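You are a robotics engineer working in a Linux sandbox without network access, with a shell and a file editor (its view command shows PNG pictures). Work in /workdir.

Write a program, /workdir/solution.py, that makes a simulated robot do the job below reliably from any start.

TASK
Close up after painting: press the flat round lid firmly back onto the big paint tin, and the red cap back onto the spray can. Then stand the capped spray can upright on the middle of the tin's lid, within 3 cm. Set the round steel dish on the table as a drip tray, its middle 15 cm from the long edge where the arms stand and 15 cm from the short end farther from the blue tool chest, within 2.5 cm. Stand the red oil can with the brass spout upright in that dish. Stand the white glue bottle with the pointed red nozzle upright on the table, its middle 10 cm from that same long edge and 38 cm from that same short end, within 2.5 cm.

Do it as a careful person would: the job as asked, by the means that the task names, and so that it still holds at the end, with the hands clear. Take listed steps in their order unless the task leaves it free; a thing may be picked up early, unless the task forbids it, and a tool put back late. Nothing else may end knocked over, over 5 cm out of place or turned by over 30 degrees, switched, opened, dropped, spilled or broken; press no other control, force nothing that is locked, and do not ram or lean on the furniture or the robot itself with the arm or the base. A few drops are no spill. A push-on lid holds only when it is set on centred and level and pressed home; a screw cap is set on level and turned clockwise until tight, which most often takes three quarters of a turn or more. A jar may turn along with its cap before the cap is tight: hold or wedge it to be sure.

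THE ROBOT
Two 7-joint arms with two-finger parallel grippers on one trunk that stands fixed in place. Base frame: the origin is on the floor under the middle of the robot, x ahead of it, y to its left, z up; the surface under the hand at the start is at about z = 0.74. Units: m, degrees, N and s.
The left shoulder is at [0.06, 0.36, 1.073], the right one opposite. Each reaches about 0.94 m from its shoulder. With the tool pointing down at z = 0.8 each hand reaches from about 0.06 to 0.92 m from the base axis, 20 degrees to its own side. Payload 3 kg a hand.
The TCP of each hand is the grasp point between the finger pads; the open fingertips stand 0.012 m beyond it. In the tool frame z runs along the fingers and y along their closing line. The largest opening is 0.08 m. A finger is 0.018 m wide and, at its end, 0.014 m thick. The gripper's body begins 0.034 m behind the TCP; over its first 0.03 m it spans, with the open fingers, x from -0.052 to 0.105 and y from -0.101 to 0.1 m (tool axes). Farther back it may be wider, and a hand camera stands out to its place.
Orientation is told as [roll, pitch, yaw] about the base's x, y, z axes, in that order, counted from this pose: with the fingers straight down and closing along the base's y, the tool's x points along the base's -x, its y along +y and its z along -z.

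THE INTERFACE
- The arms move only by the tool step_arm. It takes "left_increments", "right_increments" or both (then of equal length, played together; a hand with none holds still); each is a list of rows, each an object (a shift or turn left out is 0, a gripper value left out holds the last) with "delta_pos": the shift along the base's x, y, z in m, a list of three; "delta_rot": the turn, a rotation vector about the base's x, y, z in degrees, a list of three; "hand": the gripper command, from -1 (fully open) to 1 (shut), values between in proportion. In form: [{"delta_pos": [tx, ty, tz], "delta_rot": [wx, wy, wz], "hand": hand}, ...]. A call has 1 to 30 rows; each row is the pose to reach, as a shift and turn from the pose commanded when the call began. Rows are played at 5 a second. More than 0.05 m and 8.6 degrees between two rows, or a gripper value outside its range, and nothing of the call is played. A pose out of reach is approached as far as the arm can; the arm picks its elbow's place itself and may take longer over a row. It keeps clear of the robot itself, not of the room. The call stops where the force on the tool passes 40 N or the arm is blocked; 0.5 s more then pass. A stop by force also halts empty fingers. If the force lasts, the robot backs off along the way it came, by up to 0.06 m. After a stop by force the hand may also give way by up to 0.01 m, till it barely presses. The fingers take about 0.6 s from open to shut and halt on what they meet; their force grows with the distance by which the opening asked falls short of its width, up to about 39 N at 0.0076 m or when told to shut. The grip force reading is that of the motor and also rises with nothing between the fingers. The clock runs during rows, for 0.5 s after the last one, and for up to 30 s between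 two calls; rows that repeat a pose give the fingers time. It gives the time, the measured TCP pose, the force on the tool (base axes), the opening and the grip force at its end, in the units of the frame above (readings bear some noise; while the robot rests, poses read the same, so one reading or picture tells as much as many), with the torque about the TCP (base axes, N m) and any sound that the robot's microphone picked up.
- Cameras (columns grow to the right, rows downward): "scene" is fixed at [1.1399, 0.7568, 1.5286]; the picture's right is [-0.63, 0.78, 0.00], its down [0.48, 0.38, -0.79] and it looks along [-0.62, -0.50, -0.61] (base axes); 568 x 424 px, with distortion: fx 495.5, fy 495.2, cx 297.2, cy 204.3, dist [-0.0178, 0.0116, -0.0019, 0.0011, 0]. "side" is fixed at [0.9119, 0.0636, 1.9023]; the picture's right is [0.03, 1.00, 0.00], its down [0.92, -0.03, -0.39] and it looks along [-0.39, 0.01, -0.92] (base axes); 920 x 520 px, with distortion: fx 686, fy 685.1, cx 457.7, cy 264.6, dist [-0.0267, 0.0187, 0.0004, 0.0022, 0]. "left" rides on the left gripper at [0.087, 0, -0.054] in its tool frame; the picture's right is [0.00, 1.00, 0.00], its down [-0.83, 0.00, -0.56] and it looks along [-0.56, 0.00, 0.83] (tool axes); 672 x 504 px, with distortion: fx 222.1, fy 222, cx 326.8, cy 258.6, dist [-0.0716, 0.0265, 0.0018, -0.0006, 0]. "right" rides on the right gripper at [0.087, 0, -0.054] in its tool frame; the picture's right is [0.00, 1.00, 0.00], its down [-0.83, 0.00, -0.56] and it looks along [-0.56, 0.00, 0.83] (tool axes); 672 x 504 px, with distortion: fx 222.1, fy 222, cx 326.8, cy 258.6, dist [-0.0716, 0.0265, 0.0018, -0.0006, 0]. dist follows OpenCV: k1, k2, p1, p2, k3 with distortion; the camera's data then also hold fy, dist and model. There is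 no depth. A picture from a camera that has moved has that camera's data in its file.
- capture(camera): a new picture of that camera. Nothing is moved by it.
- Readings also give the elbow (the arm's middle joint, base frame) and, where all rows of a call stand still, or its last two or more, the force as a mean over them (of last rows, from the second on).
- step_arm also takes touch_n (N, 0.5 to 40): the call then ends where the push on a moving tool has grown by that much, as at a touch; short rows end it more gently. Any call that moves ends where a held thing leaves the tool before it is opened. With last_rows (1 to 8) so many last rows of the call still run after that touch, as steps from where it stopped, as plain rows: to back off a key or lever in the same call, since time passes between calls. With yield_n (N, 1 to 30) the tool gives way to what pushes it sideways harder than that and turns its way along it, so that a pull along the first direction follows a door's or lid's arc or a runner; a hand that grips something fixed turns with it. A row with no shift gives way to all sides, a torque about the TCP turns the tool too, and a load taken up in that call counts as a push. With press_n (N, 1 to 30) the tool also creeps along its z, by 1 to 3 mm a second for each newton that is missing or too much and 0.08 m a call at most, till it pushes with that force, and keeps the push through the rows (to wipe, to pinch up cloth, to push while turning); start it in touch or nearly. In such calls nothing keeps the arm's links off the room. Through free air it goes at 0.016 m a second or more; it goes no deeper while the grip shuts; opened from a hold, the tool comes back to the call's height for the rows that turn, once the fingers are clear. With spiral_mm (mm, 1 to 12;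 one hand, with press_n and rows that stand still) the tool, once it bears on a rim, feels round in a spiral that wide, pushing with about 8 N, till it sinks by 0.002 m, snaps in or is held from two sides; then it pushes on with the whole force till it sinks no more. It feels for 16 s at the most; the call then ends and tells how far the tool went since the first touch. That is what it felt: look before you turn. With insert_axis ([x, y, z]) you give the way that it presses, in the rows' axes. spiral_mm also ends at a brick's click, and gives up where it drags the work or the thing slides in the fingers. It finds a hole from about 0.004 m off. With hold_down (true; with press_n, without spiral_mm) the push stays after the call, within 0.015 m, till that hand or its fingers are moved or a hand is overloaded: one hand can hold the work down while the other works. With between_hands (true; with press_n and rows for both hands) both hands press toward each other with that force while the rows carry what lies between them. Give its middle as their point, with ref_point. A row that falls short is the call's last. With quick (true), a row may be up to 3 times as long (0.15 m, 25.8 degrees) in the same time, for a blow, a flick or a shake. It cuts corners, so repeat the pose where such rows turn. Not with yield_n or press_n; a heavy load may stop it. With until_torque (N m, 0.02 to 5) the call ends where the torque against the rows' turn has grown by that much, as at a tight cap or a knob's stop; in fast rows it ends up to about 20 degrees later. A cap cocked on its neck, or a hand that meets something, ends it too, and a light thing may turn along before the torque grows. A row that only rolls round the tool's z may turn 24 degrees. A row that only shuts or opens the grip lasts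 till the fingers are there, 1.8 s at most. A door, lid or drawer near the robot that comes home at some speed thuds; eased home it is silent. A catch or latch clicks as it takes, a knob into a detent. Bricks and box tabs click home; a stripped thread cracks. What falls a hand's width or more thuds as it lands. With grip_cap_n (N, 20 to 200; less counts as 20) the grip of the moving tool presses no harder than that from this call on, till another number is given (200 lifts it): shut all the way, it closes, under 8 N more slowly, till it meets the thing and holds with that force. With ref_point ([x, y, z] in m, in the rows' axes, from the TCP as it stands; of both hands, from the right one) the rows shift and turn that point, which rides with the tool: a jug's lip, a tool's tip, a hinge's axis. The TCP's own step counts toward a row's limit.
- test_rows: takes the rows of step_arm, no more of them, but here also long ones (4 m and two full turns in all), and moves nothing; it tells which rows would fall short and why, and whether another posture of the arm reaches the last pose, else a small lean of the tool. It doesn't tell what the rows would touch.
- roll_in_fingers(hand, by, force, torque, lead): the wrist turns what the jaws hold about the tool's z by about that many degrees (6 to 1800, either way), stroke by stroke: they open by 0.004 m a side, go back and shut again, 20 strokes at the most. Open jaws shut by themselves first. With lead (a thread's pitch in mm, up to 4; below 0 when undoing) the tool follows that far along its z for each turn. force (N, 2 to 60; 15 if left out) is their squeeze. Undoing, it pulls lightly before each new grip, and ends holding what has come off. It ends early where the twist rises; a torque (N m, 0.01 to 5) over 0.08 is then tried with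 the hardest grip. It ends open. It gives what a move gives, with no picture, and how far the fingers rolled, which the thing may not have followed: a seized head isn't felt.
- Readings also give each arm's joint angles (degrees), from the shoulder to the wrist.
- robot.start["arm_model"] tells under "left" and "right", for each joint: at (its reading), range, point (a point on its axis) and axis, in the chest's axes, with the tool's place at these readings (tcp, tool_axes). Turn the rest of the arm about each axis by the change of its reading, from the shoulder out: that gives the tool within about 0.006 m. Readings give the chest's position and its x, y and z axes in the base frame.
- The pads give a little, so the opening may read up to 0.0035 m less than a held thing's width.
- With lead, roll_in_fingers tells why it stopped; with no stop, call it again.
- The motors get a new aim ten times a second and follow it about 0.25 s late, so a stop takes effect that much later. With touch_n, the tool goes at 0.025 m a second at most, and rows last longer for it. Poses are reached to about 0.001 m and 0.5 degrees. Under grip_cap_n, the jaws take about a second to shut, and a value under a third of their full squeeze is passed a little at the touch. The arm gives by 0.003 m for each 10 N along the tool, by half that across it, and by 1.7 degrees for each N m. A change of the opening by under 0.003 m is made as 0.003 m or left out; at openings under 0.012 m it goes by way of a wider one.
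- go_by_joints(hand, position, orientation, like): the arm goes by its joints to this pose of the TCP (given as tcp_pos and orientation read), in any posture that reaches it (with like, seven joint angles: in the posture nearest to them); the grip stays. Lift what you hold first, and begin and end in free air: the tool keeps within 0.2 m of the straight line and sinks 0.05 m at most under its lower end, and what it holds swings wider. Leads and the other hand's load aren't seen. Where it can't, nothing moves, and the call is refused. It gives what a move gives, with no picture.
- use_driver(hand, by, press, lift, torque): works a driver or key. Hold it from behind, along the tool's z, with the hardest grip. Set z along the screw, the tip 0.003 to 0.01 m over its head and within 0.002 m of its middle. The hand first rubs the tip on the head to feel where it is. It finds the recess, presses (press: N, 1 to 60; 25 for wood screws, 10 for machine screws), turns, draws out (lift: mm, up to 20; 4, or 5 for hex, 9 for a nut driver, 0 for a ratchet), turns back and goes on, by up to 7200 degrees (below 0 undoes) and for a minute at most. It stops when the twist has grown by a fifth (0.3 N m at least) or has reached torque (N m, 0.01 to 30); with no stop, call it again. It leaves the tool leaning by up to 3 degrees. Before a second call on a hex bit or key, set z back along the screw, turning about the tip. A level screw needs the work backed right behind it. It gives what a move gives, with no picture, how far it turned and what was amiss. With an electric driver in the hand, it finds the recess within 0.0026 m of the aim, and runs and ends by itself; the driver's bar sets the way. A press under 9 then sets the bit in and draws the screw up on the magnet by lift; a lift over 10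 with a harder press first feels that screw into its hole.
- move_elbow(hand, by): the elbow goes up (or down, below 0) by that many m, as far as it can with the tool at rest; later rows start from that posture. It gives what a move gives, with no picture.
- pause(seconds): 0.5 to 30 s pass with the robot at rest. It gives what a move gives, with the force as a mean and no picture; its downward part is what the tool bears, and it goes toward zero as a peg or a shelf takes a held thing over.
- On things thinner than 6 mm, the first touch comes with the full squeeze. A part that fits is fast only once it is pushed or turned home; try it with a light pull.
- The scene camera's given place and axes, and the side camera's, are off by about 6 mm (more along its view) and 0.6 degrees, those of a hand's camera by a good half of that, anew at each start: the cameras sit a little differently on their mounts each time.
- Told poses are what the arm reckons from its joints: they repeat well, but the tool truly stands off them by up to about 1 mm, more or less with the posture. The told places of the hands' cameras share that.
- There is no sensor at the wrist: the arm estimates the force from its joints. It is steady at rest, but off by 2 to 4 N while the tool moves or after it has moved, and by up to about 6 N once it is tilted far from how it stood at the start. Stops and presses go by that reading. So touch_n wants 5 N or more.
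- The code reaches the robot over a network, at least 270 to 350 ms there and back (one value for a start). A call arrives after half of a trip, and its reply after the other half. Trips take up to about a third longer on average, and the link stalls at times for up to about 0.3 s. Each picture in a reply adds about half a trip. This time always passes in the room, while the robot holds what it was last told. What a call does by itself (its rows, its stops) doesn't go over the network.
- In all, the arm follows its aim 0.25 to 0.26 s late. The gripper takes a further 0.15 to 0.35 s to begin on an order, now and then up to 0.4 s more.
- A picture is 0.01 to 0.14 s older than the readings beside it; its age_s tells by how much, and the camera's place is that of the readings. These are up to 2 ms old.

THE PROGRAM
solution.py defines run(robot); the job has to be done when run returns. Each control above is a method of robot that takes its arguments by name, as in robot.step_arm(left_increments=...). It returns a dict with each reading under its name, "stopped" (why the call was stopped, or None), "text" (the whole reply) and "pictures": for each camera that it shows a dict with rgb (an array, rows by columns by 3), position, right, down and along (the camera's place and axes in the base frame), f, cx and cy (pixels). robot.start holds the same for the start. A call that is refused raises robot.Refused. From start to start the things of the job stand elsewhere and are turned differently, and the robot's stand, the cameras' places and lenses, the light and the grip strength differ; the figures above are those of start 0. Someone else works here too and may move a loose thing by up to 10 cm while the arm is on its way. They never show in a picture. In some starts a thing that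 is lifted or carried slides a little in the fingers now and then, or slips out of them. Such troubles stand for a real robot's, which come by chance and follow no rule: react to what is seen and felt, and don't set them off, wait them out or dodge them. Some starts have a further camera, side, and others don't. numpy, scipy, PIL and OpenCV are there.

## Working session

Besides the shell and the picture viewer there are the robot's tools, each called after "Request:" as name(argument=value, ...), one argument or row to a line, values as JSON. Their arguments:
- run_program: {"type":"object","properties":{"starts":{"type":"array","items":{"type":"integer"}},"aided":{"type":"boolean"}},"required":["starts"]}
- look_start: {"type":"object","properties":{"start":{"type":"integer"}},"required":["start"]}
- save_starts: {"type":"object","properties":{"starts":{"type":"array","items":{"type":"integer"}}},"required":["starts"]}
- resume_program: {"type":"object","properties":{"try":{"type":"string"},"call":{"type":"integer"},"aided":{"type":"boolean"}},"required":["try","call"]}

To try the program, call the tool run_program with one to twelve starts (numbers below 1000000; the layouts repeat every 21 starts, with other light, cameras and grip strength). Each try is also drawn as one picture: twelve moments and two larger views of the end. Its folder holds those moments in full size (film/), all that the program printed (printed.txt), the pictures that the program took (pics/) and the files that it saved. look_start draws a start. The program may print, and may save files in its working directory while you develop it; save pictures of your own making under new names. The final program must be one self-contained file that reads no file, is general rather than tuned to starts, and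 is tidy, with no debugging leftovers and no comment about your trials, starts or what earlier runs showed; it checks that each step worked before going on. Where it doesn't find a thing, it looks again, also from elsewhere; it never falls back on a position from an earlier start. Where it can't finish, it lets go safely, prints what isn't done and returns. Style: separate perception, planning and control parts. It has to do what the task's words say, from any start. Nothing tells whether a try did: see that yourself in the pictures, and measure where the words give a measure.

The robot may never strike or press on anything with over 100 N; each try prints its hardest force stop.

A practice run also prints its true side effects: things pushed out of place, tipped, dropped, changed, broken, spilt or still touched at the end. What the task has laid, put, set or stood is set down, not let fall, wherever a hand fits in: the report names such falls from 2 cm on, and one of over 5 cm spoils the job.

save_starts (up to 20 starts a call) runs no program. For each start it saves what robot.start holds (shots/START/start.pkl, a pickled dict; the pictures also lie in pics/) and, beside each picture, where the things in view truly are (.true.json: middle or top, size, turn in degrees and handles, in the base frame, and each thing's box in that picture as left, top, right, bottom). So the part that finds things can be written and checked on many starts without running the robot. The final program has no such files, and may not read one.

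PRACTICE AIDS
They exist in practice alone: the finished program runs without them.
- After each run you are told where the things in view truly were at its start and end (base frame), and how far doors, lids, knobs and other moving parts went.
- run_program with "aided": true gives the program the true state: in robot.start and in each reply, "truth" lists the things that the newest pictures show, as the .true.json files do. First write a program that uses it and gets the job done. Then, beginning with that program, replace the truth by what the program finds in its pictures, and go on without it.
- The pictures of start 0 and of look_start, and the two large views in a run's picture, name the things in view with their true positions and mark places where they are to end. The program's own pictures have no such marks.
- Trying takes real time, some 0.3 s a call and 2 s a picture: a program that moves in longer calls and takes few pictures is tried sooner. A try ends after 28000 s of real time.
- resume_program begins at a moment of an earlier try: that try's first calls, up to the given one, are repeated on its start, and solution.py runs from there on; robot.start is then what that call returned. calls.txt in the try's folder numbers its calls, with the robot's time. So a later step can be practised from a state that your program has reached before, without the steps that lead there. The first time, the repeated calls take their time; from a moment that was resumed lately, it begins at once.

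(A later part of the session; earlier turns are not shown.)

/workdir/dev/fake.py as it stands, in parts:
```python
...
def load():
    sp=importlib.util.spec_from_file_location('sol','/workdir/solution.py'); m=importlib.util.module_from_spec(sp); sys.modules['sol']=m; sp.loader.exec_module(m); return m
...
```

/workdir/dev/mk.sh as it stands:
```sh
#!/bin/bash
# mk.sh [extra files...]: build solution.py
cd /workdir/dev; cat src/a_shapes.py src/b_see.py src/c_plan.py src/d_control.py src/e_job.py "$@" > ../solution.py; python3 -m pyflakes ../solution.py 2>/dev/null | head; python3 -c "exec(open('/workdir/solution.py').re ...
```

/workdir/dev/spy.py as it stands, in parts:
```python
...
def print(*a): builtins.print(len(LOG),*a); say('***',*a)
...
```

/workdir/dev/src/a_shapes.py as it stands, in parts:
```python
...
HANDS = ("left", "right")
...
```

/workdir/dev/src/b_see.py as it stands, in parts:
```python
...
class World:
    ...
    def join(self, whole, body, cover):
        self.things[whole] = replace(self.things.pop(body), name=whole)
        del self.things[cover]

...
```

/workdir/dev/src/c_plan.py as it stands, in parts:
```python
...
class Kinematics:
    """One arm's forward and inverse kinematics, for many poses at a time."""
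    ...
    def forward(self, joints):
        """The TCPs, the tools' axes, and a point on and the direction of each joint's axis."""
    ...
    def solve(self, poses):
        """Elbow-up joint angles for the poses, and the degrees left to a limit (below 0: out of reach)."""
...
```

```bash
cd /workdir/dev && cat src/c_plan.py
```

```text
# ======================================================================================
# Planning
# ======================================================================================

STAND_LOW, STAND_HIGH = np.array([-0.3, -0.51, 0.0]), np.array([0.15, 0.51, 0.745])
CLUTTER_HEIGHT = 0.045
MIN_ELBOW_BEND = 40.0
PINCH_DEPTH = 0.008
LID_OVERHANG = 0.047
YAWS = np.arange(-270.0, 271.0, 15.0)

# Holds across a thing's axis: the width, and for each hold the fingers' slant from the axis, the
# height on the axis, how far short of the axis the TCP stays so that the palm is clear, and a cost.
CAP_HOLDS = [(0, 0.027, 0, 0), (12, 0.03, 0, 0.8), (24, 0.033, 0, 1.6), (36, 0.037, 0, 2.4), (50, 0.036, 0.004, 4)]
HOLDS = {
    "cap": (0.065, CAP_HOLDS),
    "capped can": (0.065, [(slant, CAN_SHOULDER + height, short, cost) for slant, height, short, cost in CAP_HOLDS]),
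    "can": (0.065, [(50, 0.141, 0, 0), (60, 0.141, 0, 0.3)]),
    "glue": (0.029, [(38, 0.1405, 0, 0.1), (48, 0.1405, 0, 0.3), (60, 0.1405, 0, 0.7)]),
    "oil": (0.04, [(60, 0.105, 0, 0)]),
}

# The gripper's body, cameras and wrist as balls in the tool frame: x, y, z, radius.
HAND_BALLS = np.array(
    [(0, y, -0.068, 0.032) for y in np.linspace(-0.072, 0.072, 7)]
    + [(x, y, -0.045, 0.011) for x in (-0.01, 0.01) for y in np.linspace(-0.091, 0.091, 11)]
    + [(0, y, -0.088, 0.016) for y in (-0.088, 0.088)]
    + [(-0.035, 0, -0.062, 0.026), (0.095, 0, -0.066, 0.028), (0.06, 0, -0.09, 0.018)]
    + [(0, 0, z, 0.048) for z in (-0.125, -0.165, -0.205, -0.24)])
# One finger, from its pad outward.
FINGER_BALLS = np.array([(0, 0.008, 0.004, 0.008), (0, 0.01, -0.01, 0.009), (0, 0.015, -0.024, 0.012)])


class Kinematics:
    """One arm's forward and inverse kinematics, for many poses at a time."""

    def __init__(self, start, hand):
        model = start["arm_model"][hand]
        chest, chest_axes = np.array(start["chest position"]), np.array(start["chest axes"])
        self.rest = np.radians(model["at"])
        self.low, self.high = np.radians(model["range"]).T
        self.points = chest + np.array(model["point"]) @ chest_axes
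        self.axes = unit(np.array(model["axis"]) @ chest_axes)
        self.tcp = chest + np.array(model["tcp"]) @ chest_axes
        self.tool = Rotation.from_matrix((np.array(model["tool_axes"]) @ chest_axes).T).as_matrix()
        self.shoulder = self.points[0]
        self.mirror = np.sign(self.axes[0, 2])

    def forward(self, joints):
        """The TCPs, the tools' axes, and a point on and the direction of each joint's axis."""
        turn, shift = np.tile(np.eye(3), (len(joints), 1, 1)), np.zeros((len(joints), 3))
        points, axes = [], []
        for point, axis, angle in zip(self.points, self.axes, (joints - self.rest).T):
            points.append(turn @ point + shift)
            axes.append(turn @ axis)
            turn = turn @ Rotation.from_rotvec(np.outer(angle, axis)).as_matrix()
            shift = points[-1] - turn @ point
        return turn @ self.tcp + shift, turn @ self.tool, np.stack(points, 1), np.stack(axes, 1)

    def solve(self, poses):
        """Elbow-up joint angles for the poses, and the degrees left to a limit (below 0: out of reach)."""
        wanted = tool_axes(poses)
        way = bearing(poses[:, :3] - 0.2 * wanted[:, :, 2] - self.shoulder)
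        joints = np.tile([0.0, 20.0, 0.0, 110.0, 0.0, 50.0, 0.0], (len(poses), 1))
        joints[:, 0], joints[:, 6] = self.mirror * way, self.mirror * (way - poses[:, 5])
        joints = np.radians(joints)
        for step in range(16):
            lean = min(1.0, step / 7)
            tcp, tool, points, axes = self.forward(joints)
            aim = tool_axes(poses * [1, 1, 1, lean, lean, 1])
            place = poses[:, :3] + 0.2 * (aim - wanted)[:, :, 2]
            twist = Rotation.from_matrix(aim @ tool.transpose(0, 2, 1)).as_rotvec()
            error = np.hstack([place - tcp, 0.3 * twist])
            rates = np.concatenate([np.cross(axes, tcp[:, None] - points), 0.3 * axes], axis=2)
            normal = rates.transpose(0, 2, 1) @ rates + 1e-4 * np.eye(6)
            change = (rates @ np.linalg.solve(normal, error[..., None]))[..., 0]
            joints += change / np.maximum(1, np.abs(change).max(1, keepdims=True) / 0.5)
        room = np.degrees(np.minimum(joints - self.low, self.high - joints).min(1)) - 4
        room = np.minimum(room, np.degrees(joints[:, 3]) - MIN_ELBOW_BEND)
        return joints, np.where(np.linalg.norm(error, axis=1) < 1e-3, room, -1.0)

    def forearm_balls(self, joints):
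        _, _, points, axes = self.forward(joints)
        wrist, run, bulge = points[:, 5], points[:, 3] - points[:, 5], self.mirror * axes[:, 5]
        balls = [(0, 0, 0.055), (0.5, 0.02, 0.055), (0.65, 0, 0.06), (0.8, 0, 0.06), (1, 0, 0.07),
                 (0, 0.08, 0.05), (0.15, 0.085, 0.04), (0.3, 0.07, 0.04)]
        centres = np.stack([wrist + share * run + out * bulge for share, out, _ in balls], axis=1)
        return centres, np.array([radius for _, _, radius in balls])

    def body_balls(self, joints, gap):
        """The whole arm as balls in the base frame, for one set of joint angles."""
        tcp, tool, points, _ = (part[0] for part in self.forward(joints[None]))
        hand = gripper_balls(gap)
        forearm, radii = self.forearm_balls(joints[None])
        upper_arm = np.vstack([np.linspace(points[3], points[1], 5), np.linspace(points[1], points[1] - 0.3 * UP, 4)])
        return np.vstack([np.c_[tcp + hand[:, :3] @ tool.T, hand[:, 3]], np.c_[forearm[0], radii],
                          np.c_[upper_arm, np.full(9, 0.075)]])


def gripper_balls(gap):
    finger = FINGER_BALLS + [0, gap / 2, 0, 0]
    return np.vstack([HAND_BALLS, finger, finger * [1, -1, 1, 1]])


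def load_balls(load):
    """Small balls over the skin of the thing in the hand, if any (given in the tool frame)."""
    balls = [np.zeros((0, 4))]
    for a, b, radius in load.rods() if load else ():
        stations = np.linspace(a, b, 2 + int(np.linalg.norm(b - a) / 0.025))
        if radius > 0.01:
            ring = heading(np.linspace(0, 360, int(radius / 0.004), endpoint=False)) @ load.axes.T
            stations, radius = (stations[:, None] + radius * ring).reshape(-1, 3), 0.0
        balls.append(np.c_[stations, np.full(len(stations), radius)])
    return np.vstack(balls)


def outside_distance(*excesses):
    """Signed distance to a shape, from how far points lie beyond each of its square-set faces."""
    beyond = np.sqrt(sum(np.maximum(excess, 0) ** 2 for excess in excesses))
    return beyond + np.minimum(functools.reduce(np.maximum, excesses), 0)


def rod_distance(points, a, b, radius):
    offset = points - (a + b) / 2
    along = offset @ unit(b - a)
    across = np.sqrt(np.maximum(np.einsum("...i,...i", offset, offset) - along ** 2, 0))
    return outside_distance(across - radius, np.abs(along) - np.linalg.norm(b - a) / 2)


@dataclass(frozen=True, eq=False)
class Grip:
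    """A way to hold a thing: the pose, the opening on the way in, the width held, and a cost."""
    pose: np.ndarray
    opening: float
    width: float
    cost: float = 0.0

    def holds(self, gap):
        return gap > 0.001 and abs(gap - self.width) < 0.006


@dataclass(frozen=True, eq=False)
class Goal:
    """Where a thing is to stand, on what, and a place that its spout should not point at."""
    foot: np.ndarray
    support: str = "table"
    shun: np.ndarray = None


@dataclass(frozen=True, eq=False)
class Transfer:
    hand: str
    grip: Grip
    place: np.ndarray


def grips_on(thing):
    """The ways to hold a thing: the dish by its wall, the oil can by its spout, the rest across the axis."""
    if thing.name == "dish":
        return [Grip(np.r_[thing.point(0, 0.032) + 0.0695 * heading(yaw + 90 * side), -19 * side, 0, yaw], 0.036, 0.003)
                for yaw in YAWS for side in (1, -1)]
    if thing.name == "oil" and thing.tilt < 15:
        spout = bearing(thing.axes[:, 0])
        return [Grip(np.r_[thing.point(0.019, 0.159), 0, lean * (-1) ** half_turns, spout + 180 * half_turns],
                     0.05, 0.0085, abs(lean + 5) / 30 + 0.2 * (half_turns % 2))
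                for half_turns in range(-2, 3) for lean in (0, -15, -30)]
    grips = []
    width, holds = HOLDS[thing.name]
    for slant, height, short, cost in holds:
        if thing.tilt < 5:
            turns = [(0, -slant, yaw) for yaw in YAWS]
        else:
            turns = [(0, (thing.tilt - slant) * (-1) ** half_turns, bearing(thing.axis) + 180 * half_turns)
                     for half_turns in range(-2, 3)]
        for pose in (np.r_[thing.point(0, height), turn] for turn in turns):
            grips.append(Grip(shifted(pose, -short * tool_axes(pose)[:, 2]), min(width + 0.04, FULL_GAP), width, cost))
    return grips


def raising(thing, pose):
    """Waypoints that tip a held thing upright over the edge of its foot, and lift it a little."""
    pivot = thing.foot + radius_of(thing.name) * unit(np.cross(thing.axis, thing.righting))
    return [shifted(swung(pose, pivot, share * thing.righting), 0.01 * share * UP) for share in np.linspace(0, 1, 7)]


def placing(pose, load, foot):
    """The pose, turned as little as may be from this one, in which the load stands upright at foot."""
    pose = swung(pose, pose[:3], load.carried_to(pose).righting)
    return shifted(pose, foot - load.carried_to(pose).foot)


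class Planner:
    """Chooses hands, grips and routes that the arms can reach and that keep clear of everything."""

    def __init__(self, start, world):
        self.arms = {hand: Kinematics(start, hand) for hand in HANDS}
        self.world = world

    def clearances(self, points, radii, ignore):
        """For rows of balls: the least clearance of each row to each obstacle."""
        distances = [np.min([rod_distance(points, *rod) for rod in thing.rods()], axis=0)
                     for name, thing in self.world.things.items() if name not in ignore]
        distances.append(outside_distance(*np.moveaxis(np.maximum(STAND_LOW - points, points - STAND_HIGH), -1, 0)))
        height = points[..., 2] - TABLE_Z
        if self.world.table is not None and "table" not in ignore:
            from_edge, from_end = self.world.table.measure(points)
            distances.append(outside_distance(-from_edge, -from_end, height))
        if "clutter" not in ignore:
            distances.append(outside_distance(self.world.clutter_distance(points), height - CLUTTER_HEIGHT))
        return np.stack([(distance - radii).min(1) for distance in distances], axis=1)

    def hand_clearances(self, poses, gap, load, ignore):
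        balls = np.vstack([gripper_balls(gap), load_balls(load)])
        points = poses[:, None, :3] + balls[:, :3] @ tool_axes(poses).transpose(0, 2, 1)
        return self.clearances(points, balls[:, 3], (*ignore, load and load.name))

    def survey(self, hand, poses, gap, load=None, ignore=()):
        """For each pose: the joints' room, and the clearance to each obstacle (rows by obstacles)."""
        joints, room = self.arms[hand].solve(poses)
        forearm = self.clearances(*self.arms[hand].forearm_balls(joints), (*ignore, load and load.name))
        return room, np.minimum(forearm, self.hand_clearances(poses, gap, load, ignore))

    def strain(self, hand, poses, gap, load=None, ignore=(), rises=(0.0, 0.04, 0.09)):
        """A cost for coming down to each pose from above; infinite where that can't be done."""
        cost = np.zeros(len(poses))
        for rise in rises:
            live = np.isfinite(cost)
            if not live.any():
                break
            room, clearance = self.survey(hand, shifted(poses[live], rise * UP), gap, load, ignore)
            clearance = clearance.min(1)
            here = 3 * np.maximum(0, 1 - room / 25) ** 2 + 6 * np.maximum(0, 1 - clearance / 0.04) ** 2
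            cost[live] = np.where((room > 0) & (clearance > 0.003), np.maximum(cost[live], here), np.inf)
        return cost

    def twist(self, hand, poses):
        """A small cost for turning the hand away from where the arm points."""
        return np.abs(poses[:, 5] - bearing(poses[:, :3] - self.arms[hand].shoulder)) / 200

    def best_pose(self, hand, poses, gap, costs=0.0, ignore=(), rises=(0.0, 0.04, 0.09)):
        poses = np.array(poses)
        cost = costs + self.strain(hand, poses, gap, ignore=ignore, rises=rises) + self.twist(hand, poses)
        if not np.isfinite(cost.min()):
            raise Trouble(f"the {hand} hand has no clear pose near {np.round(poses[0, :3], 2)}")
        return poses[np.argmin(cost)]

    def best_place(self, hand, pose, load, opening, goal):
        """The cost and the best pose with which to stand the load, now held at pose, at the goal."""
        turns = np.arange(-180.0, 181.0, 15.0)
        places = placing(pose, load, goal.foot) + np.outer(turns, [0, 0, 0, 0, 0, 1])
        places[:, :3] = goal.foot - tool_axes(places) @ load.foot
        cost = (self.strain(hand, places, opening, load, ("table", goal.support))
                + self.twist(hand, places) + np.abs(turns) / 200)
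        if goal.shun is not None:
            cost += np.maximum(0, tool_axes(places) @ load.axes[:, 0] @ unit(goal.shun - goal.foot) - 0.3) * 2
        return cost.min(), places[np.argmin(cost)]

    def transfer(self, thing, goal):
        """The best hand, grip and end pose that stand the thing at the goal, or None."""
        grips = grips_on(thing)
        picks = np.array([grip.pose for grip in grips])
        ignore = (thing.name, "table" if thing.tilt < 45 else "clutter")
        best, best_cost = None, np.inf
        for hand in HANDS:
            costs = (self.strain(hand, picks, grips[0].opening, ignore=ignore) + self.twist(hand, picks)
                     + [grip.cost for grip in grips] + level_distance(goal.foot, self.arms[hand].shoulder))
            for index in np.argsort(costs)[:60]:
                if costs[index] >= best_cost:
                    break
                grip = grips[index]
                cost, place = self.best_place(hand, grip.pose, thing.relative_to(grip.pose), grip.opening, goal)
                if costs[index] + cost < best_cost:
                    best, best_cost = Transfer(hand, grip, place), costs[index] + cost
        return best

    def route(self, hand, start, goal, gap, load=None, ignore=()):
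        """Waypoints from start to goal: up, across (round things or over them) and straight down."""
        end_room, end_clearance = self.survey(hand, np.array([start, goal]), gap, load, ignore)

        def roomy(poses, clearance, margin):
            allowed = [clear - 0.003 + 0.3 * level_distance(poses, end)[:, None]
                       for end, clear in zip((start, goal), end_clearance)]
            return (clearance >= np.minimum(margin, np.minimum(*allowed))).all(1)

        def passable(poses, margin):
            room, clearance = self.survey(hand, poses, gap, load, ignore)
            return roomy(poses, clearance, margin) & (room > min(0, end_room[0] - 1e-3))

        span = goal - start
        across = np.r_[unit(np.cross(UP, span[:3] + [1e-6, 0, 0])), 0, 0, 0]
        vias = [[]] + [[start + np.r_[share * span[:3], turn * span[3:]] + aside * across]
                       for share in (0.25, 0.5, 0.75) for turn in (0, share, 1)
                       for aside in (0, 0.06, -0.06, 0.12, -0.12, 0.2, -0.2)]
        rises = np.outer(np.arange(0, 0.45, 0.01), [0, 0, 1, 0, 0, 0])
        for margin in (0.025, 0.012):
            ceilings = [end[2] + rises[np.logical_and.accumulate(passable(end + rises, margin)), 2].max(initial=0)
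                        for end in (start, goal)]
            options = []
            for z, via in itertools.product(min(start[2], goal[2]) + rises[::2, 2], vias):
                first, last = (at_height(end, np.clip(z, end[2], top)) for end, top in zip((start, goal), ceilings))
                path = np.array([start, first, *(at_height(pose, max(pose[2], z)) for pose in via), last, goal])
                length = np.linalg.norm(np.diff(path[:, :3], axis=0), axis=1).sum()
                if via or z < max(ceilings) + 0.02:
                    options.append((length + 0.1 * len(via) + (z if load else 0), path))
            options.sort(key=lambda option: option[0])
            for batch in (options[:4], options[4:40], options[40:]):
                paths = [path for _, path in batch]
                probes = np.array([spread(path[1:-1], np.array([4, 2, 6, 3, 5, 1, 7]) / 8) for path in paths])
                hopeful = np.arange(len(paths))
                for probe in range(7):
                    if len(hopeful):
                        poses = probes[hopeful, probe]
                        hopeful = hopeful[roomy(poses, self.hand_clearances(poses, gap, load, ignore), margin)]
                for path in (paths[index] for index in hopeful[::1 + len(hopeful) // 80]):
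                    count = 2 + int(path_length(path)[-1] / 0.012)
                    if passable(np.vstack([path, spread(path, np.linspace(0, 1, count))]), margin).all():
                        return path[1:]
        raise Trouble(f"the {hand} hand has no clear route to {np.round(goal[:3], 2)}")

    def lid_pinches(self, hand, middle):
        """Poses that pinch, from the side, the part of the lid that overhangs the long edge."""
        side = self.arms[hand].mirror
        ways = bearing(self.world.table.inward) + side * np.array([20.0, 27.0, 34.0])
        places = at_height(middle, TABLE_Z + LID_HEIGHT / 2) - (LID_RADIUS - PINCH_DEPTH) * heading(ways)
        return np.array([np.r_[place, 90 * side, 0, way - 90 * side] for place, way in zip(places, ways)])

    def lid_ledge(self, hand, lid):
        """The waypoints along which to slide the lid until it overhangs where the hand can pinch it."""
        table = self.world.table
        from_edge, from_end = table.measure(lid.foot)
        best, best_cost = None, np.inf
        for slide in np.arange(-0.2, 0.45, 0.03):
            ledge = table.place(LID_RADIUS - LID_OVERHANG, from_end + slide)
            pinches = self.lid_pinches(hand, ledge)
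            pinches[:, :3] -= 0.05 * tool_axes(pinches)[:, :, 2]
            reach = self.strain(hand, pinches, 0.03, ignore=("lid", "table"), rises=(0, 0.1, 0.2)).min()
            for turn_off in (None, 0.5, 0.0, 1.0):
                via = [] if turn_off is None else [table.place(0.05 if turn_off < 1 else from_edge, from_end + turn_off * slide)]
                path = np.array([lid.foot, *via, ledge])
                trail = np.vstack([np.linspace(a, b, 12) for a, b in zip(path, path[1:])])
                free = self.floor_room(trail, ("lid",)) - LID_RADIUS
                cost = reach + 3 * abs(slide) + 0.2 * len(via) + 300 * max(0, min(0.015, free[0]) - free.min())
                if cost < best_cost:
                    best, best_cost = path[1:], cost
        if best is None:
            raise Trouble("there is no place along the table's edge where the lid can be pinched")
        return best

    def lid_laying(self, hand, lid_in_hand):
        """The pose that lays the pinched lid on the tin's rim, the lower finger just clear of the wall."""
        side, tin = self.arms[hand].mirror, self.world.things["tin"]
        ways = side * np.arange(-30.0, 121.0, 10.0)
        places = tin.point(0, TIN_HEIGHT + LID_HEIGHT / 2) - (TIN_RADIUS + FINGERTIP + 0.005) * heading(ways)
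        poses = np.array([np.r_[place, 90 * side, 0, way - 90 * side] for place, way in zip(places, ways)])
        backed = np.c_[places - 0.04 * heading(ways), poses[:, 3:]]
        cost = (self.strain(hand, poses, 0.03, lid_in_hand, ("tin", "clutter"), rises=(0, 0.04))
                + self.strain(hand, backed, 0.03, ignore=("tin", "lid", "clutter")) + np.abs(side * ways - 45) / 60)
        if not np.isfinite(cost.min()):
            raise Trouble("the hand has no room to lay the lid on the tin")
        return poses[np.argmin(cost)]

    def floor_room(self, places, ignore):
        """How far places on the table are from whatever else stands there."""
        room = [self.world.clutter_distance(places)]
        for name, thing in self.world.things.items():
            if name not in ignore:
                room += [level_distance(places, point) - radius
                         for a, b, radius in thing.rods() for point in np.linspace(a, b, 4)]
        return np.min(room, axis=0)

    def lookouts(self, hand, place):
        """Poses from which the hand's camera looks at a place from different sides."""
        facing = bearing(place - self.arms[hand].shoulder)
        for yaw in (facing - 75, facing, facing + 75):
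            poses = np.array([np.r_[at_height(place - back * heading(yaw) - short * heading(facing), TABLE_Z + height), 0, 0, yaw]
                              for back in (0.05, 0.12) for short in (0, 0.1, 0.2, 0.35) for height in (0.28, 0.35, 0.43)])
            with contextlib.suppress(Trouble):
                yield self.best_pose(hand, poses, FULL_GAP, 10 * np.linalg.norm(poses[:, :3] - place, axis=1), rises=(0,))

    def spare_place(self, thing, keep_free):
        """The nearest roomy place on the table for a thing that has to wait."""
        places = self.world.table_places(thing.foot, 0.5, 0.02)
        room = np.min([self.floor_room(places, (thing.name,)), np.minimum(*self.world.table.measure(places)) + 0.05,
                       *(level_distance(places, place) - DISH_RADIUS for place in keep_free)], axis=0)
        crowding = np.maximum(0, radius_of(thing.name) + 0.08 - room)
        return Goal(places[np.argmin(level_distance(places, thing.foot) + 10 * crowding)])


def path_length(path):
    """The running length of a path of poses; a turn counts as the sweep of a point far out on the hand."""
    steps = np.diff(path, axis=0)
    sizes = np.maximum(np.linalg.norm(steps[:, :3], axis=1), np.linalg.norm(steps[:, 3:], axis=1) * 0.0058)
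    return np.r_[0, np.cumsum(sizes + 1e-9)]


def pose_distance(a, b):
    return path_length(np.array([a, b]))[-1]


def spread(path, shares):
    """The poses at these shares of a path's length."""
    lengths = path_length(path)
    return np.stack([np.interp(shares * lengths[-1], lengths, column) for column in np.transpose(path)], axis=1)
```

```bash
cd /workdir/dev && cat src/e_job.py; cat spy.py; cat lg.py; cat lidlog.py
```

```text
# ======================================================================================
# The job
# ======================================================================================

# The steps in their order, by the thing that each one moves.
STEPS = {
    "lid": "press the lid onto the paint tin",
    "cap": "press the cap onto the spray can",
    "capped can": "stand the capped spray can on the tin's lid",
    "dish": "set the dish in its place",
    "oil": "stand the oil can in the dish",
    "glue": "stand the glue bottle in its place",
}
CLOSED_BY = {"lid": "closed tin", "cap": "capped can"}
TABLE_PLACES = {"dish": (0.15, 0.15), "glue": (0.10, 0.38)}
NEAR_ENOUGH = {"capped can": 0.02, "dish": 0.013, "oil": 0.022, "glue": 0.013}
MAX_ATTEMPTS = 6
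HOVER = 0.08

PARK = {"left": np.array([0.43, 0.76, 1.14, 0, 0, 0]), "right": np.array([0.43, -0.76, 1.14, 0, 0, 0])}
# Pairs of poses, left and right, from which the hands' cameras see the table from all sides.
SURVEY = np.array([((0.46, 0.25, 1.09, 0, 20, 0), (0.42, -0.30, 1.06, 0, 20, 0)),
                   ((0.68, 0.24, 1.09, 0, -5, 40), (0.62, -0.34, 1.06, 0, 0, 55)),
                   ((0.66, 0.46, 1.09, 0, 10, -25), (0.64, -0.08, 1.08, 0, 5, 0)),
                   ((0.52, 0.48, 1.06, 0, 0, -75), (0.48, -0.02, 1.08, 0, 10, -55))])


class Job:
    """Takes the steps in their order, checks each one, and takes again whatever has not worked."""

    def __init__(self, robot):
        self.link = Link(robot)
        self.world = World()
        self.planner = Planner(robot.start, self.world)
        self.arms = {hand: Arm(self.link, hand) for hand in HANDS}
        self.cameras = {name: Camera() for name in (*HANDS, *robot.start["pictures"])}
        self.fixed_cameras = [name for name in self.cameras if name not in HANDS]
        self.grip = None

    # ---- The order of work ----

    def do(self):
        self.survey()
        attempts = dict.fromkeys(STEPS, 0)
        for _ in range(3):
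            while name := next((name for name in self.undone() if attempts[name] < MAX_ATTEMPTS), None):
                attempts[name] += 1
                self.attempt(self.take_step, name)
            if self.attempt(self.inspect) and not self.undone():
                return

    def attempt(self, action, *arguments):
        try:
            self.find_lost_things()
            action(*arguments)
            return True
        except Trouble as trouble:
            print(f"Trouble: {trouble}")
            self.recover(trouble)
            return False

    def goal(self, name):
        if name in TABLE_PLACES:
            return Goal(self.world.table.place(*TABLE_PLACES[name]))
        return Goal(self.world.seat(name), SEATS[name][0], self.goal("glue").foot if name == "oil" else None)

    def is_done(self, name):
        things = self.world.things
        if name in CLOSED_BY:
            return CLOSED_BY[name] in things or CLOSED_BY[name] in self.world.lost
        if name not in things or (name in SEATS and SEATS[name][0] not in things) or self.holder(name):
            return False
        return things[name].tilt < 5 and np.linalg.norm(things[name].foot - self.goal(name).foot) < NEAR_ENOUGH[name]

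    def undone(self):
        return [name for name in STEPS if not self.is_done(name)]

    def holder(self, name):
        return next((arm for arm in self.arms.values() if arm.load and arm.load.name == name), None)

    def take_step(self, name):
        if not self.holder(name):
            self.empty_hands()
        if name == "lid":
            self.close_tin()
        elif name == "cap":
            self.cap_can()
        elif not self.is_done(name):
            self.leave(self.bring(name, lambda: self.goal(name)))

    def inspect(self):
        """Take the hands clear and see that everything is still where it was left."""
        self.empty_hands()
        self.park()
        self.watch(None, *self.world.things)

    def recover(self, trouble):
        for arm in self.arms.values():
            if arm.load and (isinstance(trouble, Slipped) or not self.grip.holds(arm.gap)):
                self.note_fall(arm)

    def note_fall(self, arm):
        name, place = arm.load.name, arm.load.carried_to(arm.pose).foot
        arm.release(self.grip.opening)
        self.link.call("pause", seconds=2)
        del self.world.things[name]
        parts = ("can", "cap") if name == "capped can" and self.link.heard("pop") else (name,)
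        self.world.lost.update(dict.fromkeys(parts, place))

    # ---- Looking ----

    def look(self, *cameras):
        robot = np.vstack([self.planner.arms[hand].body_balls(np.radians(arm.reading("joint angles")), arm.gap)
                           for hand, arm in self.arms.items()])
        return [View(self.link.picture(name), self.cameras[name], name in HANDS, robot) for name in cameras]

    def survey(self):
        """Look the table over, and again from other poses while something is missing."""
        views = []
        for rise, turn in ((0, 0), (0.06, 30), (0.06, -30)):
            for poses in SURVEY + [0, 0, rise, 0, 0, turn]:
                move_together(self.link, dict(zip(self.arms.values(), poses)))
                views += self.look(*HANDS)
            move_together(self.link, {arm: PARK[hand] for hand, arm in self.arms.items()})
            views += self.look(*self.fixed_cameras)
            if self.world.discover(views):
                break
        if self.world.table is None:
            raise Trouble("the table's edges or the blue tool chest were not found")

    def watch(self, arm, *focus):
        """Look with this arm's camera and the fixed ones, and bring what is known up to date."""
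        views = self.look(*([arm.hand] if arm else []), *self.fixed_cameras)
        held = arm.load.name if arm and arm.load else None
        if held:
            self.world.things[held] = arm.load.carried_to(arm.pose)
        if held in focus:
            self.world.refresh_held(views, held, arm.pose)
            arm.load = self.world.things[held].relative_to(arm.pose)
        unseen = self.world.refresh(views, focus, held)
        for name in unseen:
            self.world.lose(name)
        if unseen:
            raise Trouble(f"not where it was: the {', the '.join(unseen)}")

    def look_round(self, place):
        """Views of a place from several sides, taken with the nearest free hand."""
        arm = min((arm for arm in self.arms.values() if not arm.load),
                  key=lambda arm: level_distance(place, self.planner.arms[arm.hand].shoulder))
        views = []
        for pose in self.planner.lookouts(arm.hand, place):
            with contextlib.suppress(Trouble):
                self.travel(arm, pose, FULL_GAP)
                views += self.look(arm.hand)
        self.park()
        return views + self.look(*self.fixed_cameras)

    def find_lost_things(self):
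        for name, place in list(self.world.lost.items()):
            nearest = min(HANDS, key=lambda hand: level_distance(self.arms[hand].aim, place))
            if not self.world.seek(self.look(nearest, *self.fixed_cameras), name, 0.25):
                views = self.look_round(place)
                if not any(self.world.seek(views, name, radius) for radius in (0.25, 0.75)):
                    print(f"The {name} is nowhere to be seen.")
                    del self.world.lost[name]

    # ---- Getting about ----

    def park(self, but=None):
        for hand, arm in self.arms.items():
            if arm is not but and level_distance(arm.aim, PARK[hand]) > 0.02:
                self.mend_posture(arm)
                arm.move(self.planner.route(hand, arm.aim, PARK[hand], arm.gap, arm.load))

    def mend_posture(self, arm):
        """Keep the elbow up, as the planner takes it to be."""
        wanted = np.degrees(self.planner.arms[arm.hand].solve(arm.aim[None])[0][0])
        if np.abs(arm.reading("joint angles") - wanted)[:3].max() > 25:
            if not arm.load and level_distance(arm.aim, PARK[arm.hand]) < 0.02:
                arm.take_posture(wanted)
            else:
                arm.raise_elbow()

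    def travel(self, arm, pose, gap=None, ignore=()):
        self.park(but=arm)
        self.mend_posture(arm)
        arm.move(self.planner.route(arm.hand, arm.aim, pose, max(arm.gap, gap or 0), arm.load, ignore), gap=gap)

    # ---- Picking up and setting down ----

    def close_on(self, arm, thing, grip):
        arm.set_gap(0)
        if not grip.holds(arm.gap):
            gap = arm.gap
            arm.set_gap(grip.opening)
            raise Trouble(f"the fingers shut to {1000 * gap:.0f} mm, which is no hold on the {thing.name}")
        arm.load, self.grip = thing.relative_to(arm.pose), grip

    def pick(self, name, goal):
        """Take hold of a thing in a way that suits its goal. Returns the arm."""
        for _ in range(4):
            transfer = self.planner.transfer(self.world.thing(name), goal())
            if transfer is None:
                raise Trouble(f"no hand has room to move the {name}")
            arm, planned = self.arms[transfer.hand], transfer.grip.pose
            self.travel(arm, shifted(planned, HOVER * UP), transfer.grip.opening)
            self.watch(arm, name)
            thing = self.world.thing(name)
            grip = min(grips_on(thing), key=lambda grip: pose_distance(grip.pose, planned))
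            if pose_distance(grip.pose, planned) < 0.025 and level_distance(grip.pose, planned) < 0.008:
                break
        else:
            raise Trouble(f"the {name} does not stay in one place")
        arm.move([shifted(grip.pose, rise * UP) for rise in (HOVER, HOVER / 2)], STEADY)
        if arm.feel(grip.pose, 0.005) and pose_distance(arm.aim, grip.pose) > 0.008:
            arm.shift(HOVER / 2 * UP)
            raise Trouble(f"the hand met something on its way down to the {name}")
        self.close_on(arm, thing, grip)
        if thing.tilt > 5:
            arm.move(raising(thing, arm.aim), STEADY)
        return arm

    def bring(self, name, goal):
        """Carry a thing to its goal, which may move meanwhile, and lower it till it rests. Returns the arm."""
        arm = self.holder(name) or self.pick(name, goal)
        hover = 0.055 if goal().support in ("can", "dish") else 0.03
        for _ in range(4):
            cost, planned = self.planner.best_place(arm.hand, arm.aim, arm.load, self.grip.opening, goal())
            if not np.isfinite(cost):
                self.set_aside(name)
                raise Trouble(f"the {arm.hand} hand has no room to set the {name} down")
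            self.travel(arm, shifted(planned, hover * UP))
            undone = self.undone()
            self.watch(arm, name, goal().support)
            if self.undone() != undone:
                raise Trouble("something that was in its place has been moved")
            place = placing(planned, arm.load, goal().foot)
            if level_distance(place, planned) < 0.015:
                break
        else:
            raise Trouble(f"the place for the {name} keeps changing")
        arm.move([shifted(place, rise * UP) for rise in (hover, hover - 0.012)], GENTLE)
        if not arm.feel(shifted(place, -0.015 * UP), 0.003) or arm.aim[2] > place[2] + 0.015:
            arm.move(shifted(place, hover * UP), GENTLE)
            raise Trouble(f"the {name} did not come to rest at the height of its place")
        return arm

    def let_go(self, arm):
        """Open the fingers on a thing that stands, and draw the hand up."""
        thing = arm.load.carried_to(arm.pose)
        self.world.note_standing(thing)
        arm.release(self.grip.opening)
        arm.shift(HOVER * UP, STEADY)

    def leave(self, arm):
        name = arm.load.name
        self.let_go(arm)
        self.watch(arm, name)

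    def set_aside(self, name):
        spare = self.planner.spare_place(self.world.thing(name), [self.goal(name).foot for name in TABLE_PLACES])
        self.leave(self.bring(name, lambda: spare))

    def empty_hands(self):
        for arm in self.arms.values():
            if arm.load and arm.load.name == "lid":
                self.lay_lid(arm, self.grip.pose)
            elif arm.load:
                self.set_aside(arm.load.name)

    # ---- The cap ----

    def cap_can(self):
        if self.world.thing("can").tilt > 5:
            self.empty_hands()
            self.set_aside("can")
        arm = self.bring("cap", lambda: self.goal("cap"))
        self.link.sounds.clear()
        for force in (22, 30):
            if not self.link.heard("snap"):
                arm.bear_down(force, 1.6)
        if not self.link.heard("snap"):
            arm.shift(0.06 * UP, GENTLE)
            raise Trouble("the cap did not snap on")
        self.let_go(arm)
        self.world.join("capped can", "can", "cap")

    # ---- The lid ----

    def close_tin(self):
        """The lid is too flat to grip where it lies: slide it over the table's edge and pinch it there."""
        arm = self.arms["left" if self.world.table.along[1] > 0 else "right"]
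        if not arm.load and level_distance(self.world.thing("lid").foot, self.world.seat("lid")) > TIN_RADIUS:
            self.drag_lid(arm)
            self.pinch_lid(arm)
        if arm.load:
            self.carry_lid(arm)
        self.press_lid(arm)

    def fingertip_pose(self, arm, place, gap, ignore):
        """A pose with the fingertips just over a place."""
        poses = np.array([np.r_[place + 0.024 * UP, 0, -lean, yaw] for yaw in YAWS for lean in (0, 10, 20, 30)])
        return self.planner.best_pose(arm.hand, poses, gap, -poses[:, 4] / 15, ignore)

    def drag_lid(self, arm):
        gap, ignore = 0.04, ("lid", "table")
        self.travel(arm, shifted(self.fingertip_pose(arm, self.world.thing("lid").foot, gap, ignore), HOVER * UP), gap)
        path = None
        for _ in range(8):
            self.watch(arm, "lid")
            lid, table = self.world.thing("lid"), self.world.table
            near = path is not None and level_distance(lid.foot, path[-1]) < 0.04
            path = path[-1:] if near else self.planner.lid_ledge(arm.hand, lid)
            slide = (path[0] - lid.foot) * (1 - UP)
            if len(path) == 1 and abs(slide @ table.inward) < 0.005 and abs(slide @ table.along) < 0.03:
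                return
            lead = min(0.03, 0.1 * np.linalg.norm(slide)) * unit(slide) + 0.01 * table.inward
            pose = self.fingertip_pose(arm, lid.foot + lead, gap, ignore)
            self.travel(arm, pose, gap, ("lid",))
            arm.feel(shifted(pose, -0.016 * UP), 0.003)
            arm.bear_down(10, 0.6, slide + 0.15 * (slide @ table.along) * table.along, GENTLE)
            self.world.things["lid"] = replace(lid, foot=lid.foot + 0.9 * slide)
            arm.shift(0.09 * UP)
        raise Trouble("the lid did not slide to the table's edge")

    def pinch_lid(self, arm):
        lid = self.world.thing("lid")
        pinch = self.planner.best_pose(arm.hand, self.planner.lid_pinches(arm.hand, lid.foot), 0.03,
                                       np.array([0, 0, 0.2]), ("lid", "table"), (0, 0.1, 0.2))
        ahead = tool_axes(pinch)[:, 2]
        self.travel(arm, shifted(pinch, -0.055 * ahead), 0.03)
        self.watch(None)
        if level_distance(self.world.thing("lid").foot, lid.foot) > 0.01:
            raise Trouble("the lid has been moved")
        arm.move(shifted(pinch, -0.026 * ahead), GENTLE)
        arm.feel(pinch, 0.005)
        try:
            self.close_on(arm, lid, Grip(pinch, 0.025, LID_HEIGHT))
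        except Trouble:
            arm.shift(-0.055 * ahead, GENTLE)
            raise

    def carry_lid(self, arm):
        for _ in range(4):
            self.travel(arm, shifted(self.planner.lid_laying(arm.hand, arm.load), 0.03 * UP))
            tin = self.world.thing("tin")
            self.watch(arm)
            if self.world.thing("tin") is tin:
                self.link.sounds.clear()
                return self.lay_lid(arm, shifted(arm.aim, -0.03 * UP))
        raise Trouble("the tin does not stay in one place")

    def lay_lid(self, arm, pose):
        self.travel(arm, shifted(pose, 0.008 * UP))
        arm.feel(shifted(pose, 0.0005 * UP))
        self.world.note_standing(arm.load.carried_to(arm.pose))
        arm.release(self.grip.opening)
        arm.shift(-0.035 * tool_axes(pose)[:, 2], GENTLE)

    def press_lid(self, arm):
        """With shut fingers, slide the lid into its seat on the tin and press it home."""
        for _ in range(6):
            seat = self.world.seat("lid")
            pose = self.fingertip_pose(arm, seat + LID_HEIGHT * UP, 0, ("lid", "tin"))
            self.travel(arm, shifted(pose, 0.07 * UP), 0)
            self.watch(arm, "lid")
            slide = (seat - self.world.thing("lid").foot) * (1 - UP)
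            if level_distance(seat, self.world.seat("lid")) > 0:
                continue
            if np.linalg.norm(slide) > TIN_RADIUS:
                raise Trouble("the lid is not on the tin")
            if np.linalg.norm(slide) < 0.003 or self.link.heard("snap"):
                break
            behind = shifted(pose, -slide - 0.04 * unit(slide))
            arm.move([shifted(behind, 0.02 * UP), behind])
            arm.feel(shifted(behind, -0.02 * UP))
            arm.bear_down(8, 0.6, slide)
            self.world.things["lid"] = Thing("lid", seat)
            arm.shift(0.015 * UP)
        arm.move(pose)
        arm.feel(shifted(pose, -0.02 * UP))
        arm.press_home((15, 25, 30, 33, 35, 37))
        arm.shift(HOVER * UP)
        if not self.link.heard("snap"):
            self.world.refresh(self.look_round(seat), ("tin", "lid"))
            raise Trouble("the lid did not snap home")
        self.world.join("closed tin", "tin", "lid")


def run(robot):
    job = Job(robot)
    try:
        job.do()
    except Trouble as trouble:
        print(f"Trouble: {trouble}")
    for name in job.undone():
        print(f"Not done: {STEPS[name]}.")


# ---------------- development harness (not part of the final program)
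import pickle, time, traceback, sys, builtins
NAMES={'paint tin':'tin','spray can':'can','steel parts dish':'dish','oil can':'oil','glue bottle':'glue'}
OUT=open('say.txt','w'); LOG=[]; TRUE={}
def true_things(reply):
    out={}
    for t in reply.get('truth') or []:
        n=NAMES.get(t['name'])
        if t['name']=='lid': n='lid' if t['size'][0]>0.09 else 'cap'
        if t['name']=='table front strip': n='strip'
        if n: out[n]=t
    return out
def where():
    f=sys._getframe(2); names=[]
    while f:
        if isinstance(f.f_locals.get('self'),Job) and f.f_code.co_name not in('do','attempt','take_step','<listcomp>','look','watch','w'): names.append(f.f_code.co_name)
        f=f.f_back
    return '/'.join(names[::-1])
def say(*a): builtins.print(f"[{len(LOG)} {JOB.link.readings['clock']}]",*a,file=OUT,flush=True)
def print(*a): builtins.print(len(LOG),*a); say('***',*a)
class Spy:
    def __init__(s,robot):
        s.r=robot; s.start=dict(robot.start); s.Refused=robot.Refused; TRUE.update(true_things(robot.start))
        if NO_SIDE(robot): s.start['pictures']={k:v for k,v in s.start['pictures'].items() if k!='side'}
    def __getattr__(s,name):
        def f(**kw):
            rep=getattr(s.r,name)(**kw)
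            new=true_things(rep); TRUE.update(new)
            LOG.append(dict(n=len(LOG)+1,name=name,tag=where(),kw=kw,rep={k:v for k,v in rep.items() if k not in('pictures','truth')},truth=dict(TRUE),fresh=list(new),
                pics={k:{a:b for a,b in v.items() if a!='rgb'} for k,v in rep.get('pictures',{}).items()},
                belief={n:(t.foot,t.axes) for n,t in JOB.world.things.items()},lost=dict(JOB.world.lost),aim={h:a.aim for h,a in JOB.arms.items()},
                load={h:(a.load.name,a.load.foot,a.load.axes) for h,a in JOB.arms.items() if a.load}))
            h=[l for l in rep['text'].splitlines() if l.startswith('heard')]
            if h or name in('move_elbow','go_by_joints'): say('   ',name,where(),h,*([rep[kw['hand']+'_joint angles'][:3],'from',JOB.link.readings[kw['hand']+'_joint angles'][:3]] if 'hand' in kw else []))
            return rep
        return f
def NO_SIDE(robot): return False
_adopt=World.adopt
def adopt(self,options,*a,**k):
    name=options[0][0].name; old=self.things.get(name); r=_adopt(self,options,*a,**k); t=self.things.get(name)
    say(where(),name,r,[round(float(o[1]),2) for o in options],*([t.foot,f'tilt {t.tilt:.0f}'] if t else []),*([ 'd',np.round(1000*(t.foot-old.foot),1)] if old else []))
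    return r
World.adopt=adopt
_init=Job.__init__
def init(self,robot):
    global JOB; JOB=self; _init(self,robot)
Job.__init__=init
_run=run
def run(robot):
    np.set_printoptions(precision=4,suppress=True,linewidth=200)
    try: _run(Spy(robot))
    except Exception: print(traceback.format_exc())
    finally:
        w=JOB.world; say('end')
        pickle.dump(dict(log=LOG,start={k:v for k,v in robot.start.items() if k!='pictures'},cams={k:(c.whites,c.offset) for k,c in JOB.cameras.items()},
            table=w.table and (w.table.corner,w.table.inward,w.table.along),clutter=None if w.clutter is None else w.clutter.astype(np.float16),belief={n:(t.foot,t.axes) for n,t in w.things.items()}),open('log.pkl','wb'))
import pickle,sys,glob,numpy as np
def load_log(run):
    d=glob.glob(f'/workdir/runs/{run}')[0]
    return pickle.load(open(d+'/log.pkl','rb'))
if __name__=='__main__':
    L=load_log(sys.argv[1])['log']; a,b=int(sys.argv[2]),int(sys.argv[3]); h=sys.argv[4] if len(sys.argv)>4 else 'left'; nm=sys.argv[5] if len(sys.argv)>5 else 'lid'
    for e in L:
        if a<=e['n']<=b:
            r=e['rep']; kw={k:(len(v) if isinstance(v,list) and 'incr' in k else v) for k,v in e['kw'].items()}
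            t=e['truth'].get(nm,{})
            print(e['n'],e['name'],kw,r.get('clock'),r.get(h+'_tcp_pos'),r.get(h+'_ft_force'),r.get(h+'_wrist_torque'),r.get(h+'_finger_gap'),r['stopped'],[l for l in r['text'].splitlines() if l.startswith('heard')],t.get('centre'),t.get('tilt'),'*' if nm in e['fresh'] else '')
import pickle,sys,numpy as np
for run in sys.argv[1:]:
    L=pickle.load(open(f'/workdir/runs/{run}/log.pkl','rb'))['log']; last=None; print(run); k=0
    for e in L:
        t=e['truth'].get('lid'); r=e['rep']
        if not t or t['centre'][2]<0.89 or t['centre'][2]>0.905 or e['name']=='capture': continue
        h=[l for l in r['text'].splitlines() if l.startswith('heard')]
        cur=(tuple(t['centre']),tuple(t['size']),t['yaw'],t['tilt'])
        if (cur!=last or h) and k<22:
            k+=1; print('  ',e['n'],{k:v for k,v in e['kw'].items() if k in('press_n','touch_n')},np.round(1000*(np.array(t['centre'])-e['truth']['tin']['centre'])),t['size'],t['yaw'],t['tilt'],'tcp',r['left_tcp_pos'][2],'F',r['left_ft_force'],h,{k:v for k,v in t.items() if k not in('name','centre','size','yaw','tilt','box','boxes')})
        last=cur
```

```bash
cd /workdir/dev && ./mk.sh spy.py; ls ../runs | tail -12; ls ../runs/012_start17; cat ../runs/012_start17/printed.txt | head -20; cat ../runs/012_start17/say.txt | grep -E "move_elbow|go_by" | head -30
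```

```text
1757 ../solution.py
011_start7
011_start8
011_start9
012_start16
012_start17
012_start18
012_start19
012_start20
012_start21
013_start18
014_start20
015_start20
calls.txt
film
film.png
log.pkl
pics
printed.txt
say.txt
solution.py
125 Trouble: not where it was: the dish
[57 116.3]     move_elbow close_tin/carry_lid/travel/mend_posture [] [-82.1, 61.6, 17.3] from [-86.6, 62.9, 22.1]
[62 124.3]     move_elbow close_tin/carry_lid/lay_lid/travel/mend_posture [] [-29.3, 57.2, 13.5] from [-41.3, 61.4, 32.4]
[67 133.4]     move_elbow close_tin/press_lid/travel/mend_posture [] [-31.8, 59.7, 12.6] from [-31.8, 59.7, 12.6]
[119 222.9]     move_elbow bring/pick/travel/park/mend_posture [] [8.4, 38.9, -14.5] from [15.9, 41.2, -28.0]
[121 230.8]     go_by_joints bring/pick/travel/mend_posture [] [-41.3, -2.9, -5.8] from [22.0, -7.5, -66.4]
[166 298.2]     go_by_joints bring/pick/travel/mend_posture [] [-44.3, -2.9, -3.1] from [-13.4, -3.5, -33.2]
```

```bash
cd /workdir/dev && cat > post.py <<'EOF'
import sys,pickle,glob,numpy as np
src=''.join(open(f).read() for f in sorted(glob.glob('/workdir/dev/src/*.py'))); exec(src)
np.set_printoptions(precision=2,suppress=True,linewidth=200)
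for run in sys.argv[1:]:
  for d in sorted(glob.glob(f'/workdir/runs/{run}')):
    P=pickle.load(open(d+'/log.pkl','rb')); L=P['log']
    out=[]
    for h in HANDS:
        K=Kinematics(P['start'],h); E=[e for e in L if h+'_joint angles' in e['rep'] and e['name']!='capture']
        poses=np.array([e['aim'][h] for e in L[1:]]+[L[-1]['aim'][h]])[[e['n']-1 for e in E]]
        J=np.radians([e['rep'][h+'_joint angles'] for e in E]); N,room=K.solve(poses)
        dev=np.linalg.norm(K.forward(J)[2][:,3]-K.forward(N)[2][:,3],axis=1)
        rm=np.degrees(np.minimum(J-K.low,K.high-J)); i=np.argmax(dev); k=np.argmin(rm.min(1))
        first=next(e for e,p in zip(E,poses) if abs(p[1])>0.755)
        out.append(f"{h[0]} park {first['rep'][h+'_joint angles'][:3]} dev {dev[i]:.2f}@{E[i]['n']} {E[i]['tag'][-22:]} room {rm[k].min():.0f} j{rm[k].argmin()+1}@{E[k]['n']}")
    print(d.split('/')[-1],' | '.join(out))
EOF
python3 post.py '012*'
```

```text
012_start16 l park [-32.1, -2.9, -14.8] dev 0.26@153 bring/pick/travel/park room 6 j3@152 | r park [11.8, -5.3, -57.2] dev 0.20@165 bring room 22 j4@165
012_start17 l park [-34.5, -2.9, -12.5] dev 0.22@185 inspect/park room 24 j6@179 | r park [22.5, -7.6, -66.7] dev 0.07@13 survey room 33 j7@10
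012_start18 l park [-33.0, -2.8, -14.0] dev 0.31@43 id/travel/mend_posture room 24 j4@32 | r park [22.9, -8.0, -67.1] dev 0.14@159 leave/let_go room 16 j6@157
012_start19 l park [-31.1, -2.8, -15.9] dev 0.24@255 inspect/park room 24 j6@249 | r park [23.9, -7.9, -68.0] dev 0.08@161 bring/pick room 27 j7@109
012_start20 l park [-31.9, -2.8, -15.1] dev 0.27@43 id/travel/mend_posture room 23 j6@161 | r park [25.1, -8.3, -69.0] dev 0.07@13 survey room 33 j7@10
012_start21 l park [-31.4, -2.8, -15.6] dev 0.28@41 close_tin/pinch_lid room 23 j4@17 | r park [15.4, -6.0, -60.4] dev 0.19@165 leave/let_go room 28 j6@163
```

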